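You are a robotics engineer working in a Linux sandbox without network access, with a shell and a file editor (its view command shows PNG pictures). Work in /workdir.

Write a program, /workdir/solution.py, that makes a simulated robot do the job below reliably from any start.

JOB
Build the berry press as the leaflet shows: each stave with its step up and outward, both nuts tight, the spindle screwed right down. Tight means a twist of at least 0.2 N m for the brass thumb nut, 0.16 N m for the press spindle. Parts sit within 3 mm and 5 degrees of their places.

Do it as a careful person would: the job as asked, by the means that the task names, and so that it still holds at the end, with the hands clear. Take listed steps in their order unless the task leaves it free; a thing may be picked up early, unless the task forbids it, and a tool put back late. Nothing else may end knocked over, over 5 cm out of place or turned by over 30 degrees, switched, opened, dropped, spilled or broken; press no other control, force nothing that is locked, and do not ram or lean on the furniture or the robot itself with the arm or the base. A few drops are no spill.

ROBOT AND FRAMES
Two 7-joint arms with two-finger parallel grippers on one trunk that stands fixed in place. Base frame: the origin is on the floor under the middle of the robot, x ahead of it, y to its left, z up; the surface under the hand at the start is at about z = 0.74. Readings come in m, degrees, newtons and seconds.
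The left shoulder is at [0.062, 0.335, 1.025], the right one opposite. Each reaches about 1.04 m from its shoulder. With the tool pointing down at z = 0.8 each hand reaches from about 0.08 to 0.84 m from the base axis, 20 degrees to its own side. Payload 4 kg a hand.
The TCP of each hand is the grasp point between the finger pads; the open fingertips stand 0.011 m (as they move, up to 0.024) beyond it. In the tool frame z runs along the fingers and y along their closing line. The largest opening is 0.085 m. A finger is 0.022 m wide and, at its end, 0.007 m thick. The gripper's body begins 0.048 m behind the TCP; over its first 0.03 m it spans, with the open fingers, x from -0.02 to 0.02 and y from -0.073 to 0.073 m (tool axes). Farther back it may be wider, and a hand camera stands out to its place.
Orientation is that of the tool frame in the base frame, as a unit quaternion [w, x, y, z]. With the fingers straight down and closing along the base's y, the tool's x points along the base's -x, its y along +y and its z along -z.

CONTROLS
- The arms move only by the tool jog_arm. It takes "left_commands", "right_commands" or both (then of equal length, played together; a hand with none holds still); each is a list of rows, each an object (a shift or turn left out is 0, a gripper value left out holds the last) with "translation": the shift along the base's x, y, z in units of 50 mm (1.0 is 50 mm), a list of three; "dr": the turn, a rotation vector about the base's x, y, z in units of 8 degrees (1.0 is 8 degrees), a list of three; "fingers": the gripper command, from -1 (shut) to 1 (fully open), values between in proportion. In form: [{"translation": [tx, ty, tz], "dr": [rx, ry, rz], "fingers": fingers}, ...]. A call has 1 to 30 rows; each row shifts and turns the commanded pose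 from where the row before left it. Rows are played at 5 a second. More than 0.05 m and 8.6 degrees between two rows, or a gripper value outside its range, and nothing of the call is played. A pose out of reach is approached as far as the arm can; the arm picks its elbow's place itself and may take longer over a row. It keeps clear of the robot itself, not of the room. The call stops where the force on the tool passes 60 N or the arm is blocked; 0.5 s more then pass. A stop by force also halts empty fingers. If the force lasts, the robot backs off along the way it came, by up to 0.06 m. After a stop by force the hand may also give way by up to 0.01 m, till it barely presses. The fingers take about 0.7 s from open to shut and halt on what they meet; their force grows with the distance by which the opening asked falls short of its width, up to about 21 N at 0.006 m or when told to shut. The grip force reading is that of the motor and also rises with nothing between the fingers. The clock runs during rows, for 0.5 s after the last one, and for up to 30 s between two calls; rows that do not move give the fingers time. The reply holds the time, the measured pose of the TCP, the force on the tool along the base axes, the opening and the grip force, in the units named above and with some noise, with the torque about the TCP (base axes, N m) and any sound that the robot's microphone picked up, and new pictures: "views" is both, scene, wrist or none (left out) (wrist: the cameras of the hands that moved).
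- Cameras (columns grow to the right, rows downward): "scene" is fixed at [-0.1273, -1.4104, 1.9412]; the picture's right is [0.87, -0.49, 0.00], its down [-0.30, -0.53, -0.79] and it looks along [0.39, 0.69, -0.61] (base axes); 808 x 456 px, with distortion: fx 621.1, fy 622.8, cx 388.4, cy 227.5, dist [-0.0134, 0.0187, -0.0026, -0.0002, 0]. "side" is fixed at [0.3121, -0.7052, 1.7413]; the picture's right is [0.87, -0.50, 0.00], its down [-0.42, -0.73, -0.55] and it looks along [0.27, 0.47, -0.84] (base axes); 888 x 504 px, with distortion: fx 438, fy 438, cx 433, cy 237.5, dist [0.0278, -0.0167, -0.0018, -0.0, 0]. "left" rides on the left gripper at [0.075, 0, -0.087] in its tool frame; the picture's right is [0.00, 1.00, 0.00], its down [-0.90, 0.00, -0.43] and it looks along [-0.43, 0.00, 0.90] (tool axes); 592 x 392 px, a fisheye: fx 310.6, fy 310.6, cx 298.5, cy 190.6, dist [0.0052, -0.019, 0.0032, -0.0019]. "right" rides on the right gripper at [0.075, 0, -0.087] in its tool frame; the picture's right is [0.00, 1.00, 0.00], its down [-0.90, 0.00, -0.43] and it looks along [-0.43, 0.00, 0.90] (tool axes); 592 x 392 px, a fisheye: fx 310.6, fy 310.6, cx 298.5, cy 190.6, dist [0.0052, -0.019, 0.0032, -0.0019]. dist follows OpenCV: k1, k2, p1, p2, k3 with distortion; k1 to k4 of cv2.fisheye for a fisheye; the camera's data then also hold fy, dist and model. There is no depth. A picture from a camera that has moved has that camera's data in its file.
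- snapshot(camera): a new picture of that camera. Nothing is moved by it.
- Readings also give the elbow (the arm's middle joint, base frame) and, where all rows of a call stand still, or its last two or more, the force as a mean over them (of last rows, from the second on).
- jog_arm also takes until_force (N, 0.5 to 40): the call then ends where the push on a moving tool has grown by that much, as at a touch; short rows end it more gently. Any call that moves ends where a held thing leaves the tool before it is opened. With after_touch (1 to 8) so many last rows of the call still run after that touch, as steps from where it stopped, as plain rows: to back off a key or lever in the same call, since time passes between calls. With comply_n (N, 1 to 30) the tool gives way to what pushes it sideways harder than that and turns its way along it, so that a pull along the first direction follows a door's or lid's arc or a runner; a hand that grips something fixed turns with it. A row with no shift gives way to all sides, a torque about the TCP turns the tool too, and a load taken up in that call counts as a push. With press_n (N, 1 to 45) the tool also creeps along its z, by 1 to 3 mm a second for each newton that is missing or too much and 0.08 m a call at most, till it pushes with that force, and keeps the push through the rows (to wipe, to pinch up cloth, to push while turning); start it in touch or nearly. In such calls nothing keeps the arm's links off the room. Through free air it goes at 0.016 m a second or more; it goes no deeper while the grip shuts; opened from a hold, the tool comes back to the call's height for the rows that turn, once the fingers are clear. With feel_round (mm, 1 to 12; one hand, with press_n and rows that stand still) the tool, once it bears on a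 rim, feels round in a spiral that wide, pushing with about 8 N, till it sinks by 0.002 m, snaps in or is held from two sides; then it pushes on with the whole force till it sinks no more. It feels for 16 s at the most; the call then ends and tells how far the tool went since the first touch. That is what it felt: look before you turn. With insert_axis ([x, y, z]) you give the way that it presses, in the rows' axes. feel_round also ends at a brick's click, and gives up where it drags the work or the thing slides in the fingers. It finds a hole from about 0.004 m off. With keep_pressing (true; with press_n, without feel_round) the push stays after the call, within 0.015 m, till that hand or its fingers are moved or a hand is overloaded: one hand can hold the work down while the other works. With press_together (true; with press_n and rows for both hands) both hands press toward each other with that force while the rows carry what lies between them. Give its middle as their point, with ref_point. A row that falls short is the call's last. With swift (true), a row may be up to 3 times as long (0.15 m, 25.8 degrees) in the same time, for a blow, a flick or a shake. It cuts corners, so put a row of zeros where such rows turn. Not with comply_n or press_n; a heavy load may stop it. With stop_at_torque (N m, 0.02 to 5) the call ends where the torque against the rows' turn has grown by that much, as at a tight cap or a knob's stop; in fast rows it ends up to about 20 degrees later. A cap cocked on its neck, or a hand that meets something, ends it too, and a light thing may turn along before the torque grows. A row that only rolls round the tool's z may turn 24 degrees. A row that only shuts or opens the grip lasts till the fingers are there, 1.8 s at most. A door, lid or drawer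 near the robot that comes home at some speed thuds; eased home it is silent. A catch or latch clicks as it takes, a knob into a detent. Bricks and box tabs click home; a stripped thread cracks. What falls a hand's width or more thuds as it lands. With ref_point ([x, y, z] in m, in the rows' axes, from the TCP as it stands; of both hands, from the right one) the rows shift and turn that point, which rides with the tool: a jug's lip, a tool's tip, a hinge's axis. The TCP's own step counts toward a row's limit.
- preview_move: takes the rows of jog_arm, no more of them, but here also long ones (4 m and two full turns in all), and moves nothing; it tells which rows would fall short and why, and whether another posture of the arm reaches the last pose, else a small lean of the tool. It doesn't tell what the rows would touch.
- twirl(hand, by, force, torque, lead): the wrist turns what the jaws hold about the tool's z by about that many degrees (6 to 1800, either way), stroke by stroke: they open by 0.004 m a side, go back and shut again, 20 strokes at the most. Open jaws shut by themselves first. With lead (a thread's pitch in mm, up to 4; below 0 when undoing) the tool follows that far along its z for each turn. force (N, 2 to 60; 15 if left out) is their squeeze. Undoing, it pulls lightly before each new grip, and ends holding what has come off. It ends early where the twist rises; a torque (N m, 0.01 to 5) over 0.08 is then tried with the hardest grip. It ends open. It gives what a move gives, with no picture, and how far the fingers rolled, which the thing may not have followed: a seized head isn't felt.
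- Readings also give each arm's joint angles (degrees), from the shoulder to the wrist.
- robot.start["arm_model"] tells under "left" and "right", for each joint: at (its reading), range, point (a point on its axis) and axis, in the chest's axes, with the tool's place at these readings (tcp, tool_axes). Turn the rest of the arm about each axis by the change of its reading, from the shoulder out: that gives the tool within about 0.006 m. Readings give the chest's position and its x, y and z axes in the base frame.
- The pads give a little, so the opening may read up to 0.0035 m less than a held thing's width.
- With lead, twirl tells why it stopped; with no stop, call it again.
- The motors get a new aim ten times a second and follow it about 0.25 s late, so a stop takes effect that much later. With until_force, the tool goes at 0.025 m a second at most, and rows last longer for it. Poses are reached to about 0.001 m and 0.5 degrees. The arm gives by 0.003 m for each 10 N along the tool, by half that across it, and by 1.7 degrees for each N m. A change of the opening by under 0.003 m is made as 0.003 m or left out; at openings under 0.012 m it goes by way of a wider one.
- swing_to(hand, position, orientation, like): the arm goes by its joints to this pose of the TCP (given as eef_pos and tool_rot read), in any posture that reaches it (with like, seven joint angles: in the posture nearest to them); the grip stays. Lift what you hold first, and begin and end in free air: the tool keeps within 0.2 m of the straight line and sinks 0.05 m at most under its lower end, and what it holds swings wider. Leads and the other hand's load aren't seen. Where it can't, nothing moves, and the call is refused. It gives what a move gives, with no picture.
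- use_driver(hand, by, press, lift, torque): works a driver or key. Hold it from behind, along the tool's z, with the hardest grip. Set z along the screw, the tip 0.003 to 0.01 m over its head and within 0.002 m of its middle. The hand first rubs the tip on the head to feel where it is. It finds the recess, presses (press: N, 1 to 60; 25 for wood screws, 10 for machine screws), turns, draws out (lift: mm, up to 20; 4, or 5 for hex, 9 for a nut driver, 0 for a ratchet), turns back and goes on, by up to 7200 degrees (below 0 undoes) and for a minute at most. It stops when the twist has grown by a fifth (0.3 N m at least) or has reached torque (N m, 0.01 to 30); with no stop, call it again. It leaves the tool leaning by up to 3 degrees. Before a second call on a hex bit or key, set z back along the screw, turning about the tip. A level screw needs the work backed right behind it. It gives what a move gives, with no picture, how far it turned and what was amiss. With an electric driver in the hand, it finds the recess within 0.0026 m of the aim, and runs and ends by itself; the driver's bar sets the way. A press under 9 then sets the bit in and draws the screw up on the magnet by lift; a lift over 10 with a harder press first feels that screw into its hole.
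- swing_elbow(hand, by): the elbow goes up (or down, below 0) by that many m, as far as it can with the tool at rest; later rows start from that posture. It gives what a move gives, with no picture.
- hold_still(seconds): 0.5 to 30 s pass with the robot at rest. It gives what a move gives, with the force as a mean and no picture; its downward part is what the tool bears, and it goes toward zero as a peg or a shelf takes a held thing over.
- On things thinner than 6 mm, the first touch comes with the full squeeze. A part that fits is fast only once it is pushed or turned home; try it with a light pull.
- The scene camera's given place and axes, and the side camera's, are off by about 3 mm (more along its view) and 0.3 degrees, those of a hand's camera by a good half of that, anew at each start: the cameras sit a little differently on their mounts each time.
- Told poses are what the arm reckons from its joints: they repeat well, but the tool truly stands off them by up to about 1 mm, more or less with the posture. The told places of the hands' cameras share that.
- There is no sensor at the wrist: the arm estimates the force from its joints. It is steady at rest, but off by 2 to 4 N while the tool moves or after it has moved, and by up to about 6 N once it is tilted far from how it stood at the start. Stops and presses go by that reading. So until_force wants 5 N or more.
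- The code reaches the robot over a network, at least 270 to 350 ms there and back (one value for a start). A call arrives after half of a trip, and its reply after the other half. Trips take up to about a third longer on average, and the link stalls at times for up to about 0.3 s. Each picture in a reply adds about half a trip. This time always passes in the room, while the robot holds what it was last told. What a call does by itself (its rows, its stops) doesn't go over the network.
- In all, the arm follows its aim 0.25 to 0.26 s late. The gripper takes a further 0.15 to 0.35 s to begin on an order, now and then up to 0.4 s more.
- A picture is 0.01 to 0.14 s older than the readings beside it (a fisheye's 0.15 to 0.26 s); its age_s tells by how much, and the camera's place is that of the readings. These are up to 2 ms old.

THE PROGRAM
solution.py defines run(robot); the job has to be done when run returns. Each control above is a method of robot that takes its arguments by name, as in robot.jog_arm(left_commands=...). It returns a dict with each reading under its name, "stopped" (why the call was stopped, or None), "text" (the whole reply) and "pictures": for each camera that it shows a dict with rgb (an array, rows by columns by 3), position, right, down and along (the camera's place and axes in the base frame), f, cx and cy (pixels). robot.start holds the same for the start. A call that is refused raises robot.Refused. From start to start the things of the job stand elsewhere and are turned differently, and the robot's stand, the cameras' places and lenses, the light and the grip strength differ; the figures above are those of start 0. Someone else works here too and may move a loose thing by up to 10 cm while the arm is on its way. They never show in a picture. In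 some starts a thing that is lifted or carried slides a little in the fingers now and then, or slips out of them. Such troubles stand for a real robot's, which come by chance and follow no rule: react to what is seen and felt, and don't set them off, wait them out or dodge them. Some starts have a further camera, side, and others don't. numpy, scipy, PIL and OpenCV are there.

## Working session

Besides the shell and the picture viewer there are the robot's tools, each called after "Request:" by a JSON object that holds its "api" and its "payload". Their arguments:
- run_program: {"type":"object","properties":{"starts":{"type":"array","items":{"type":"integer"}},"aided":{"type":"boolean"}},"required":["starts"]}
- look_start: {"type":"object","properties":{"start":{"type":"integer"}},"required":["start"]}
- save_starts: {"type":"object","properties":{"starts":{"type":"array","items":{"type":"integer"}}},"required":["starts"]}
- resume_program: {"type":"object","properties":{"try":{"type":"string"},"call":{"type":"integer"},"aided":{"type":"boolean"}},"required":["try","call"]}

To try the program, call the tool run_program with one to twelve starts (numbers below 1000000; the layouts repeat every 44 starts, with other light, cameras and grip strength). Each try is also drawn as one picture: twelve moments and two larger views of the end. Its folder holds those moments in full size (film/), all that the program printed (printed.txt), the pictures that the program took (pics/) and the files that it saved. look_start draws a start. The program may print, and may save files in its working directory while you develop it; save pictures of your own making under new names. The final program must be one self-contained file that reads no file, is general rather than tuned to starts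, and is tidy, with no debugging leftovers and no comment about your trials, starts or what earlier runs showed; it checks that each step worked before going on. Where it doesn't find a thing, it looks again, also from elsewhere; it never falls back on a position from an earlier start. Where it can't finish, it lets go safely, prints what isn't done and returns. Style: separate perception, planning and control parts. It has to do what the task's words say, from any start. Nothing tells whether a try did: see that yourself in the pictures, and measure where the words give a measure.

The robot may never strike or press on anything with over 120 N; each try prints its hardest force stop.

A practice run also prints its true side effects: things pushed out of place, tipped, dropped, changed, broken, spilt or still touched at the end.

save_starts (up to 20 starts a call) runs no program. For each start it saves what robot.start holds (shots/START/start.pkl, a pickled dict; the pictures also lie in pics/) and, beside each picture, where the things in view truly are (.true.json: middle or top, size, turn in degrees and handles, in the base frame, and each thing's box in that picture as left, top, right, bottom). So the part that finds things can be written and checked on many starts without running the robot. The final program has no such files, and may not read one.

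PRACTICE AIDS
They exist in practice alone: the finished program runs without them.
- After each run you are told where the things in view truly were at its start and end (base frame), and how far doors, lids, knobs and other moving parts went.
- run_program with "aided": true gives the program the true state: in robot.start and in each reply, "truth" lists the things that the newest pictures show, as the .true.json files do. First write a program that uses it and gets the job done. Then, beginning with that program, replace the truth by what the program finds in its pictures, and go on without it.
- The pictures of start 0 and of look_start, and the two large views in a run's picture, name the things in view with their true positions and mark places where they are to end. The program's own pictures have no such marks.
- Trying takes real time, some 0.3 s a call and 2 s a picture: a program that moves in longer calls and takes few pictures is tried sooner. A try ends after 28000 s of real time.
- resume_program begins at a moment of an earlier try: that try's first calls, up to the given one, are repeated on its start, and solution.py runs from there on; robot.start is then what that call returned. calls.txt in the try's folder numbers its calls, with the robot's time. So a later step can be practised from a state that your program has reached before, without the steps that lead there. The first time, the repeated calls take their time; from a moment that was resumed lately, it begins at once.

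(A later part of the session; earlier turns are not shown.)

```bash
cd /workdir; wc -l src/*.py; ls dev dev/h
```

```text
   271 src/a_geometry.py
   123 src/b_shapes.py
   288 src/c_vision.py
   479 src/d_scene.py
   432 src/e_planning.py
   184 src/f_control.py
   292 src/g_skills.py
   350 src/h_job.py
  2419 total
dev:
cal0.py
col.py
core.py
dbg.py
det.py
dims.py
e1.py
e2.py
e3.py
e4.py
ed.py
h
h5.npy
hunt.py
kin0.py
m1.py
m2.py
off.py
plan.py
rep.sh
scenes.pkl
t.py
t1.py
t2.py
t3.py
t4.py
truth.pkl
util.py
vu.py
xlib.py

dev/h:
common.py
dropdata.py
dropfn.py
full.py
p1.py
p10.py
p11.py
p12.py
p13.py
p14.py
p15.py
p16.py
p17.py
p18.py
p19.py
p2.py
p20.py
p21.py
p22.py
p23.py
p24.py
p3.py
p4.py
p5.py
p6.py
p7.py
p8.py
p9.py
q1.py
r1.py
x.py
```

```bash
cd /workdir; cat src/d_scene.py
```

```text
CELL = 0.003
CELLS = np.stack(np.meshgrid(np.arange(0.2, 1.1, CELL), np.arange(-0.9, 0.8, CELL), indexing="ij"), axis=-1)
LEVELS = (0.005, 0.011, 0.021, 0.034, 0.06, 0.09, 0.118)
HUE = {"base": "warm", "rack": "warm", "block": "warm", "stamp": "warm", "post": "warm", "stave": "warm",
       "nut": "brass", "beam": "green", "hoop": "green", "pan": "plain", "spindle": "plain", "leaflet": "plain"}
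CONTRAST = {kind: {"warm": WARM, "brass": WARM, "green": GREEN}.get(hue) for kind, hue in HUE.items()}
PLAIN_SHAPES = {"base": SHAPES["base"][:1], "pan": [Tube(0.06, (0.015, 0.025))],
                "leaflet": [Box((0, 0.02), (-0.21, 0.21), (0, 0.006))]}
SEARCH_YAWS = {"base": range(0, 180, 4), "rack": range(90, 270, 4), "beam": range(0, 180, 4), "block": range(0, 90, 10),
               "leaflet": range(-40, 41, 3), "spindle": range(0, 360, 10)}
ON_TABLE = (0.004, 0.004, 0, 0, 0, 4)


def tints(view, blur):
    """Each pixel's warmth, greenness and brightness, judged against the table's own colour."""
    log = np.log(cv2.GaussianBlur(view.rgb, (0, 0), blur) + 6)
    tint = np.dstack([log[..., 0] - log[..., 2], log[..., 1] - (log[..., 0] + log[..., 2]) / 2, log.mean(axis=2)])
    seen = tint[view.free > 0]
    return tint - np.median(seen[seen[:, 0] < np.percentile(seen[:, 0], 25)], axis=0)


def hues(view):
    """How far each pixel is of each hue."""
    warmth, green, _ = np.moveaxis(tints(view, 0.7), -1, 0)
    return {"table": (1 - ramp(warmth, 0.25, 0.35)),
            "warm": ramp(warmth, 0.55, 0.85),
            "brass": ramp(warmth, 0.45, 0.75) * ramp(green, 0.13, 0.25),
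            "green": ramp(green, 0.08, 0.22) * (1 - ramp(warmth, 0.4, 0.6)),
            "plain": ramp(warmth, 0.2, 0.35) * (1 - ramp(warmth, 0.8, 1.0))}


@functools.lru_cache(maxsize=None)
def template(kind, yaw):
    """For each level that cuts the thing: which cells lie in it, and which in a band round it."""
    thing = Thing(kind, frame(yaw=yaw) @ REST_POSES[kind][0], PLAIN_SHAPES.get(kind))
    count = int(np.abs(thing.surface(0.02)[:, :2]).max() / CELL) + 7
    axis = CELL * np.arange(-count, count + 1)
    cuts = {}
    for level in LEVELS:
        points = np.stack(np.meshgrid(axis, axis, [level], indexing="ij"), axis=-1)[:, :, 0]
        inside = (thing.distance(points) < 0.0003).astype(np.uint8)
        if inside.any():
            away = CELL * cv2.distanceTransform(1 - inside, cv2.DIST_L2, 5)
            cuts[level] = inside.astype(np.float32), ((away > 0.005) & (away < 0.015)).astype(np.float32)
    return cuts


class Survey:
    """Views of the whole table, in which things are found by their hue and bulk."""

    def __init__(self, views):
        self.views = views
        self.hues = [hues(view) for view in views]
        self.pixels = {level: [self._cell_pixels(view, level) for view in views] for level in LEVELS}
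        self.table = self._find_table()
        self.open = [self._on_table(view) for view in views]

    @staticmethod
    def _cell_pixels(view, level):
        return view.project(np.dstack([CELLS, np.full(CELLS.shape[:2], TABLE_Z + level)])).astype(np.float32)

    def _levelled(self, images, level):
        return np.array([cv2.remap(image, pixels, None, cv2.INTER_LINEAR)
                         for image, pixels in zip(images, self.pixels[level])])

    def _find_table(self):
        """The corners of the table's top."""
        seen = self._levelled([view.free for view in self.views], LEVELS[0])
        blue = (seen * self._levelled([hue["table"] for hue in self.hues], LEVELS[0])).sum(axis=0)
        mask = cv2.morphologyEx((blue > 0.7 * seen.sum(axis=0) + 0.1).astype(np.uint8), cv2.MORPH_OPEN, np.ones((9, 9)))
        _, labels, stats, _ = cv2.connectedComponentsWithStats(mask)
        if len(stats) < 2:
            raise Trouble("the table is not seen")
        cells = CELLS[labels == 1 + stats[1:, cv2.CC_STAT_AREA].argmax()]
        return cv2.boxPoints(cv2.minAreaRect(cells.astype(np.float32)))

    def _on_table(self, view):
        """1 where a pixel of the view looks at the table or at something on it."""
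        rows, columns = np.indices(view.free.shape)
        places = view.on_level(np.dstack([columns, rows]), TABLE_Z)
        return view.free * (inset(self.table, places) > 0.002).astype(np.float32)

    def discount(self, thing):
        """Leaves the pixels that show this thing out of further searches."""
        for view, mask in zip(self.views, self.open):
            mask *= 1 - view.silhouette(thing)

    def _evidence(self, hue, level):
        """For each cell: whether the views show the hue there on the whole, and whether all of them do."""
        seen = self._levelled(self.open, level)
        shown = self._levelled([hues[hue] for hues in self.hues], level)
        mean = ((seen * shown).sum(axis=0) + 0.01) / (seen.sum(axis=0) + 0.1)
        return mean, np.minimum(mean, np.where(seen > 0.9, shown, 1).min(axis=0))

    def guesses(self, kind, count=3):
        """The likeliest places of a thing of this kind, each as a score up to 1 and the thing."""
        evidence = functools.lru_cache(maxsize=None)(lambda level: self._evidence(HUE[kind], level))
        best, yaws = np.full(CELLS.shape[:2], -1.0), np.zeros(CELLS.shape[:2])
        for yaw in SEARCH_YAWS.get(kind, (0,)):
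            cuts = template(kind, yaw)
            area, band_area = (sum(cut[k].sum() for cut in cuts.values()) for k in (0, 1))
            score = sum(cv2.filter2D(evidence(level)[0], -1, inside / area)
                        - cv2.filter2D(evidence(level)[1], -1, band / band_area) for level, (inside, band) in cuts.items())
            yaws[score > best] = yaw
            best = np.maximum(best, score)
        found = []
        for _ in range(count):
            cell = np.unravel_index(best.argmax(), best.shape)
            found.append((best[cell], Thing(kind, frame((*CELLS[cell], TABLE_Z), yaws[cell]) @ REST_POSES[kind][0])))
            best[np.linalg.norm(CELLS - CELLS[cell], axis=-1) < 0.025] = -1
        return found

    def share(self, hue, points, others):
        """How much of the hue the views show at each of these points."""
        seen = np.array([view.shows(points, others) for view in self.views])
        shown = np.array([view.sample(hues[hue], view.project(points)) for view, hues in zip(self.views, self.hues)])
        return (seen * shown).sum(axis=0) / (seen.sum(axis=0) + 0.1)

    def fitted(self, thing, others):
        return fit_outline(thing, self.views, ON_TABLE, others, CONTRAST[thing.kind], (4, 3, 2), frame(place_of(thing.pose)))

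    def turned_right(self, thing, others):
        """Settles what a thing's bulk leaves open: where the base's close pins, the spout and the steps point."""
        if thing.kind == "pan":
            spout = sum(self.share("plain", apply(thing.pose, ring(r, 0.014, 180)), others) for r in (0.078, 0.085, 0.092))
            return thing.pose @ frame(yaw=2 * np.argmax(sum(np.roll(spout, k) for k in range(-2, 3))))
        poses = [thing.pose, thing.pose @ frame(yaw=180)]
        if thing.kind == "base":
            pins = [(x, y, BASE_TOP + z) for x, y in PINS for z in (0.004, 0.008)]
            return max(poses, key=lambda pose: self.share("brass", apply(pose, pins), others).sum())
        if thing.kind == "rack":
            return max(poses, key=lambda pose: self.fitted(filled_rack(pose), others).support)
        return thing.pose

    def confirms(self, thing, others):
        """Whether the thing is still where it is thought to be."""
        fit = self.fitted(thing, others)
        return fit.good(0.35) and gap(fit.pose, thing.pose) < 0.006

    def find(self, kind, others):
        """A thing of this kind that is not among the others, or None."""
        best, best_merit = None, 0.9
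        for score, guess in self.guesses(kind):
            if score > 0.3 and score + 1 > best_merit:
                fit = self.fitted(guess, others)
                if fit.count >= 12 and score + fit.support > best_merit:
                    best, best_merit = guess.at(fit.pose), score + fit.support
        if best is not None and kind in ("base", "pan", "rack"):
            best.pose = self.turned_right(best, others)
            best.pose = self.fitted(filled_rack(best.pose) if kind == "rack" else best, others).pose
        return best


DETAILS = {"base": SHAPES["base"][1:3], "beam": [BUSH]}
IN_HAND = {"stave": (0.0015, 0.0008, 0.001, 1, 2, 0.5), "post": (0.002, 0.001, 0.0005, 1, 3, 0),
           "stamp": (0.002, 0.001, 0.001, 1, 3, 0), "beam": (0.002, 0.001, 0.001, 1, 2, 1),
           "hoop": (0.002, 0.002, 0.002, 5, 5, 3), "pan": (0.003, 0.003, 0.003, 4, 4, 3),
           "nut": (0.002, 0.0005, 0.0005, 0, 0, 0), "spindle": (0.002, 0.001, 0.002, 1.5, 3, 8)}
NEAR, FAR = (8, 4, 3, 2), (20, 12, 8, 4, 3, 2)


def locate_face(nut, views, freedom, others, pivot=None):
    """Fits a nut by its top face, which is as a rule brighter than all round it."""
    if unit(views[0].eye - place_of(nut.pose)) @ nut.pose[:3, 2] < 0.3:
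        return fit_outline(nut, views, freedom, others, None, (6, 4, 3, 2), pivot)
    face = Thing("nut", nut.pose, [NUT_FACE])
    fit = fit_outline(face, views, freedom, others, BRIGHT, (6, 4, 3, 2), pivot)
    return fit if fit.good(0.45) else fit_outline(face, views, freedom, others, None, (6, 4, 3, 2), pivot)


def locate(thing, views, others):
    """Fits a thing that rests on something level, first as a whole and then by its finest marks."""
    pivot = frame(place_of(thing.pose))
    if thing.kind == "pan":
        fit = fit_holes(thing, views, ON_TABLE, others, (4, 3, 2), pivot)
        return fit if fit.good(0.7) else fit_holes(search_holes(thing, views[0]), views, ON_TABLE, others)
    fit = fit_outline(thing, views, ON_TABLE, others, CONTRAST[thing.kind], NEAR, pivot)
    if not fit.good(0.6):
        fit = max(fit, fit_outline(thing, views, ON_TABLE, others, CONTRAST[thing.kind], FAR, pivot), key=lambda f: f.support)
    if thing.kind == "nut":
        face = locate_face(thing.at(fit.pose), views, (0.002, 0.002, 0, 0, 0, 0), others, pivot)
        return face if face.good() else fit
    if thing.kind in DETAILS:
        details = Thing(thing.kind, fit.pose, DETAILS[thing.kind])
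        fine = fit_outline(details, views, (0.001, 0.001, 0, 0, 0, 0.5 * (thing.kind == "base")), others, None, (3, 2))
        return Fit(fine.pose, (fit.support + fine.support) / 2, fit.count) if fine.good() else fit
    return fit


def locate_held(thing, views, others):
    """Fits a part in the hand that took the first of the views."""
    tool, axis = views[0].tool, thing.pose[:3, 2]
    pivot = frame(apply(tool, (0, 0, fingertip(views[0].opening) - 0.008)))
    across = unit(np.cross(tool[:3, 1], axis))
    pivot[:3, :3] = np.stack([across, np.cross(axis, across), axis], axis=1)
    freedom = np.array(IN_HAND[thing.kind])
    if thing.kind == "pan":
        fit = fit_holes(thing, views, freedom, (), (4, 3, 2), pivot)
        drooping = (thing.at(pivot @ turned((angle, 0, 0)) @ inverse(pivot) @ thing.pose) for angle in range(-20, 21, 5))
        return fit if fit.good(0.8) else max((fit_holes(search_holes(pan, views[0]), views, freedom, (), (4, 3, 2), pivot)
                                              for pan in drooping), key=lambda fit: fit.support)
    if thing.kind == "nut":
        return locate_face(thing, views, freedom, others, pivot)
    if len(views) > 1:
        others = [*others, Thing("gripper", tool, gripper(tool, views[0].opening).solids[:9])]
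    elif thing.kind == "spindle":
        freedom *= (0.1, 0.2, 1, 0.1, 0.05, 0)
    fit = fit_outline(thing, views, freedom, others, CONTRAST[thing.kind], (6, 4, 3, 2), pivot)
    if not fit.good(0.7):
        slid = fit_outline(thing, views, 3 * freedom, others, CONTRAST[thing.kind], FAR, pivot)
        fit = slid if slid.support > fit.support + 0.1 else fit
    return fit


def presence(thing, views, others):
    """How well the views show a part at its place in the press, where it has little play."""
    if thing.kind == "pan":
        return fit_holes(thing, views, (0.002, 0.002, 0, 0, 0, 2), others, (4, 3, 2)).support
    return np.mean([fit_outline(thing, views, (0.0007, 0.0007, 0.001, 1.5, 1.5, 1.5), others, contrast, (4, 3, 2)).support
                    for contrast in (None, CONTRAST[thing.kind])])


def locate_hanging(thing, views, others, height):
    """Fits a part that may have stuck on its way down, at most this high over its place."""
    return max((fit_outline(thing.at(raised(thing.pose, by)), views, (0.0015, 0.0015, 0.005, 3, 3, 1), others,
                            CONTRAST[thing.kind], (12, 8, 4, 3, 2)) for by in steps(0, height, 0.008)), key=lambda fit: fit.support)


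def locate_on_axis(thing, views):
    """Fits the height and turn of a nut or the spindle on its thread."""
    guesses = [thing.at(raised(thing.pose, by)) for by in (0, -0.004, 0.004)]
    if thing.kind == "nut":
        fits = (locate_face(guess, views, (0.002, 0.002, 0.005, 0, 0, 0), ()) for guess in guesses)
    else:
        fits = (fit_outline(guess, views, (0.0003, 0.0003, 0.005, 0, 0, 6), (), None, (8, 5, 3, 2)) for guess in guesses)
    return max(fits, key=lambda fit: fit.support)


# Warmth, greenness and brightness of each kind: their means and their spreads.
WOOD, PAINT = ((1.15, 0.08, -0.2), (0.22, 0.05, 0.5)), ((0.1, 0.42, -0.4), (0.22, 0.16, 0.6))
COLOURS = {"stave": ((0.82, 0.1, 0.3), (0.2, 0.035, 0.45)), "post": WOOD, "stamp": WOOD, "hoop": PAINT, "beam": PAINT,
           "nut": ((1.7, 0.38, -0.2), (0.5, 0.15, 0.6)), "spindle": ((0.38, -0.02, -0.3), (0.1, 0.03, 0.9)),
           "pan": ((0.45, 0.0, -0.1), (0.15, 0.04, 0.7))}
# The turns and flips about its middle that a part's bulk leaves open, and the marks that tell them apart.
ROLLS = {"stave": [(0, 0, 45), (0, 0, 90), (0, 0, 135)], "spindle": [(0, 0, 45), (0, 0, -45)],
         "beam": [(45, 0, 0), (90, 0, 0), (135, 0, 0)], "nut": [(90, 0, 0), (0, 90, 0), (45, 45, 0), (45, -45, 0)]}
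FLIPS = {"stave": [(180, 0, 0), (0, 180, 0), (0, 0, 180)], "beam": [(180, 0, 0)], "nut": [(180, 0, 0)]}
TELLTALES = {"stave": [LEDGE], "beam": [BUSH]}


def expected(view, things, table):
    """For each pixel: how far off the known things or the table are there (0 if neither is), and which it shows."""
    rays = view.rays(np.dstack(np.indices(view.free.shape)[::-1]))
    depth = (TABLE_Z - view.eye[2]) / np.minimum(rays[..., 2], -1e-3)
    kinds = np.where(inset(table, view.eye + depth[..., None] * rays) > 0.002, "table", "").astype("U8")
    for thing in things:
        area, entry = view.silhouette(thing) > 0, np.full(depth.shape, np.inf)
        entry[area] = thing.entries(view.eye, rays[area]).min(axis=0)
        kinds[entry < depth] = thing.kind
        depth = np.minimum(depth, entry)
    return depth * view.free * ~np.isin(kinds, ("", "leaflet")), kinds


def misfit(colours, mean, spread):
    """The negative logarithm of a normal density, but for a constant."""
    off = np.subtract(colours, mean)
    return (np.sum(off @ np.linalg.inv(spread) * off, axis=-1) + np.linalg.slogdet(spread)[1]) / 2


def votes(view, kind, depth, kinds):
    """For each pixel: up to 1 if it looks like a part of this kind, down to -1 if like what is expected there."""
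    tint, mean, spread = tints(view, 0.9), COLOURS[kind][0], np.diag(COLOURS[kind][1]) ** 2
    unlike = np.full(depth.shape, misfit(mean, mean, spread) + 4.5)
    for known in np.unique(kinds[depth > 0]):
        area = (kinds == known) & (depth > 0)
        colours = tint[area]
        if len(colours) > 30:
            off = np.abs(colours[:, 0] - np.median(colours[:, 0]))
            for _ in range(3):
                usual = colours[off <= np.percentile(off, 75)]
                off = misfit(colours, usual.mean(axis=0), 2 * np.cov(usual.T) + np.diag((0.025, 0.008, 0.05)) ** 2)
            unlike[area] = np.minimum(unlike[area], off)
    return np.tanh((unlike - misfit(tint, mean, spread)) / 2) * (kinds != kind)


@functools.lru_cache(maxsize=None)
def probes(kind):
    """Points in a part, and points in a shell round it."""
    thing = Thing(kind, np.eye(4))
    low, high = thing.surface().min(axis=0), thing.surface().max(axis=0)
    points = np.random.default_rng(0).uniform(low - 0.012, high + 0.012, (20000, 3))
    distance = thing.distance(points)
    return points[distance < 0][:100], points[(distance > 0.004) & (distance < 0.012)][:100]


def resting_poses(thing, others):
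    """The poses in which a part would fill much the same room and rest on what is under its middle."""
    middle = middle_of(thing)
    drops = [other.entries(middle, -UP[None]).min() for other in others]
    for floor, rest in itertools.product({TABLE_Z, max([TABLE_Z, *(middle[2] - np.array(drops))])}, REST_POSES[thing.kind]):
        points, place = thing.at(rest).surface(0.015), (*middle[:2], floor)
        misses = [np.abs(thing.distance(apply(frame(place, yaw), points))).mean() for yaw in range(0, 360, 5)]
        if min(misses) < 0.005:
            yield from (frame(place, 5 * np.argmin(misses) + turn) @ rest for turn in (0, 180))


def locate_free(thing, views, others):
    """Fits a part that may lie in any pose, trying the ways round that its bulk leaves open."""
    marked = Thing(thing.kind, thing.pose, thing.solids + TELLTALES.get(thing.kind, []))
    middle = frame(middle_of(thing.at(np.eye(4))))
    views = sorted(views, key=lambda view: view.shows(thing.surface(), others).mean()
                   / np.linalg.norm(view.eye - middle_of(thing)) ** 2)[-4:]

    def merit(fit, bonus=0.0):
        return fit.count * (fit.support + bonus - 0.4)

    def best_turn(pose, turns, slides, radii):
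        pivots = [pose @ middle @ frame(slide * UP) @ turned(turn) for turn in [(0, 0, 0), *turns] for slide in slides]
        return max((fit_outline(marked.at(pivot @ inverse(middle)), views, (0.005, 0.005, 0.006, 6, 6, 12), others, None, radii, pivot)
                    for pivot in pivots), key=merit)

    rolled = best_turn(thing.pose, ROLLS.get(thing.kind, []), (0,), (10, 6, 4, 3, 2))
    free = best_turn(rolled.pose, FLIPS.get(thing.kind, []), (0, -0.007, 0.007), (6, 4, 3, 2))
    resting = [fit_outline(marked.at(pose), views, ON_TABLE, others, None, NEAR, frame(middle_of(thing.at(pose))))
               for pose in resting_poses(thing.at(free.pose), others)]
    return max([free, *resting], key=lambda fit: merit(fit, 0.08 * (fit is not free)))


class Hunt:
    """A search for a part that may lie anywhere in any pose, by its colour where the known things do not explain it."""

    def __init__(self, views, kind, others, table):
        self.views, self.kind, self.others = views, kind, others
        self.random = np.random.default_rng(len(views))
        self.maps = []
        for view in views:
            depth, kinds = expected(view, others, table)
            self.maps.append(np.dstack([depth, votes(view, kind, depth, kinds)]).astype(np.float32))

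    def evidence(self, points):
        """For each point: the mean and the least vote of the views that see it."""
        total, count, least = -0.5, 1, 1
        for view, image in zip(self.views, self.maps):
            depth, vote = np.moveaxis(view.sample(image, view.project(points)), -1, 0)
            seen = depth > np.linalg.norm(points - view.eye, axis=-1)
            total, count, least = total + seen * vote, count + seen, np.minimum(least, np.where(seen, vote, 1))
        return total / count, np.minimum(least, total / count)

    def scores(self, turns, places):
        inside, outside = (points @ np.swapaxes(turns, 1, 2) + places[:, None] for points in probes(self.kind))
        return self.evidence(inside)[0].mean(axis=1) - np.maximum(self.evidence(outside)[1], 0).mean(axis=1)

    def seeds(self):
        """Points that may lie in the part, and how likely each is."""
        points = []
        for view, image in zip(self.views, self.maps):
            chances = (image[..., 0] > 0) * cv2.erode(np.maximum(image[..., 1], 0), np.ones((2, 2))).astype(float) + 1e-9
            rows, columns = np.unravel_index(self.random.choice(chances.size, 8000, p=chances.ravel() / chances.sum()), chances.shape)
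            reach = image[rows, columns, 0] - 0.2 * self.random.random(len(rows)) ** 3
            points.append(view.eye + reach[:, None] * view.rays(np.stack([columns, rows], axis=1)))
        points = np.vstack(points)
        points = points[np.argsort(-self.evidence(points)[0])[:15000]]
        return points, self.evidence(points[:, None] + 0.003 * np.vstack([np.eye(3), -np.eye(3)]))[0].mean(axis=1)

    def guess(self, seeds):
        """Scatters poses over the seeds and breeds the best of them. Gives a score up to 1 and the thing."""
        inside = probes(self.kind)[0]
        middle, turns = inside.mean(axis=0), Rotation.random(1500, self.random)
        places = self.random.choice(seeds, 1500) - turns.apply(self.random.choice(inside, 1500))
        for spread in (1, 1, 1, 0.7, 0.7, 0.5, 0.35, 0.2, 0):
            scores = self.scores(turns.as_matrix(), places)
            best = np.argsort(-scores)[:20].repeat(20)
            noise = spread * self.random.normal(size=(400, 6)) * (np.arange(400) % 20 > 0)[:, None]
            middles = places[best] + turns[best].apply(middle) + 0.007 * noise[:, :3]
            turns = Rotation.from_rotvec(0.2 * noise[:, 3:]) * turns[best]
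            places = middles - turns.apply(middle)
        return scores.max(), Thing(self.kind, frame(places[0]) @ turned(turns[0].as_rotvec(degrees=True)))

    def guesses(self, count=4):
        points, chances = self.seeds()
        for _ in range(count):
            away = np.linalg.norm(points - points[chances.argmax()], axis=1)
            score, thing = self.guess(points[(away < 0.05) & (chances > chances.max() - 0.3)])
            chances[(thing.distance(points) < 0.012) | (away < 0.02)] = -1
            yield score, thing

    def turned_right(self, thing):
        """Turns the pan to where its spout is, and a part with like ends so that its top is up or toward the robot."""
        if thing.kind == "pan":
            spout = sum(self.evidence(apply(thing.pose, ring(r, 0.014, 180)))[0] for r in (0.078, 0.085, 0.092))
            return thing.at(thing.pose @ frame(yaw=2 * np.argmax(sum(np.roll(spout, k) for k in range(-2, 3)))))
        if thing.kind in ("post", "hoop") and thing.pose[:3, 2] @ (-0.3, 0, 1) < 0:
            return thing.at(shifted(thing.pose @ turned((180, 0, 0)), 2 * (middle_of(thing) - place_of(thing.pose))))
        return thing

    def find(self):
        """The part, or None."""
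        best, best_merit = None, 0.6
        for score, guess in sorted(self.guesses(), key=lambda pair: -pair[0]):
            if score + 0.9 > best_merit:
                fit = locate_free(guess, self.views, self.others)
                merit = fit.support + self.scores(fit.pose[None, :3, :3], fit.pose[None, :3, 3])[0]
                if fit.count >= 12 and merit > best_merit:
                    best, best_merit = self.turned_right(guess.at(fit.pose)), merit
        return best


STAVES = [f"stave {k}" for k in range(1, 11)]
POSTS, NUTS = ["post 1", "post 2"], ["nut 1", "nut 2"]
LOOSE = ["pan", "beam", "hoop", "stamp", "block", *POSTS, *STAVES, "spindle", *NUTS]


def kind_of(name):
    return name.split()[0]


class Scene:
    """What is known of the table and of the things on it, by name. Held things are not in it.

    `fitted` names the parts that have been checked in their places in the press,
    `handled` the part that was last in hand.
    """

    def __init__(self):
        self.things, self.fitted, self.handled, self.table = {}, set(), None, None

    def __getitem__(self, name):
        if name not in self.things:
            raise Trouble(f"the {name} has not been found")
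        return self.things[name]

    def others(self, *names):
        return [thing for name, thing in self.things.items() if name not in names]

    def obstacles(self, *names):
        return np.vstack([np.zeros((0, 3)), *(thing.surface() for thing in self.others(*names))])

    def riders(self, name):
        """The parts that move when this thing does."""
        if name == "rack" and name in self.things:
            return [stave for stave in STAVES if stave in self.things
                    and self[name].distance(place_of(self[stave].pose)) < 0]
        kinds = {"base": SHAPES, "pan": ("stave", "hoop", "stamp")}.get(name, ())
        return [part for part in self.fitted if kind_of(part) in kinds]

    def put(self, name, pose):
        motion = pose @ inverse(self[name].pose)
        for moved in (name, *self.riders(name)):
            self[moved].pose = motion @ self[moved].pose

    def _confirmed(self, name, survey):
        return name in self.things and survey.confirms(self[name], self.others(name))

    def update(self, survey):
        """Checks all things against a survey and searches the table for those that are not where they were.
        The part that was last in hand may have fallen anywhere, so it is left for a closer search."""
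        self.table = survey.table
        for name in ("base", "leaflet", "rack"):
            found = None if self._confirmed(name, survey) else survey.find(name, self.others(name, *self.riders(name)))
            if found is not None and name in self.things:
                turn = 0 if abs(wrap(yaw_of(found.pose) - yaw_of(self[name].pose))) < 90 else 180
                self.put(name, found.pose @ frame(yaw=turn))
            elif found is not None:
                self.things[name] = found
                if name == "rack":
                    self.things.update(zip(STAVES, (Thing("stave", found.pose @ slot) for slot in RACK_SLOTS)))
            if name in self.things:
                survey.discount(self[name])
        lost = [name for name in LOOSE if name not in self.fitted and (name == self.handled or not self._confirmed(name, survey))]
        self.things = {name: thing for name, thing in self.things.items() if name not in lost}
        for thing in self.others("base", "leaflet", "rack"):
            survey.discount(thing)
        for name in lost:
            found = None if name in (self.handled, *STAVES) else survey.find(kind_of(name), self.others())
            if found is not None:
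                self.things[name] = found
                survey.discount(found)
```

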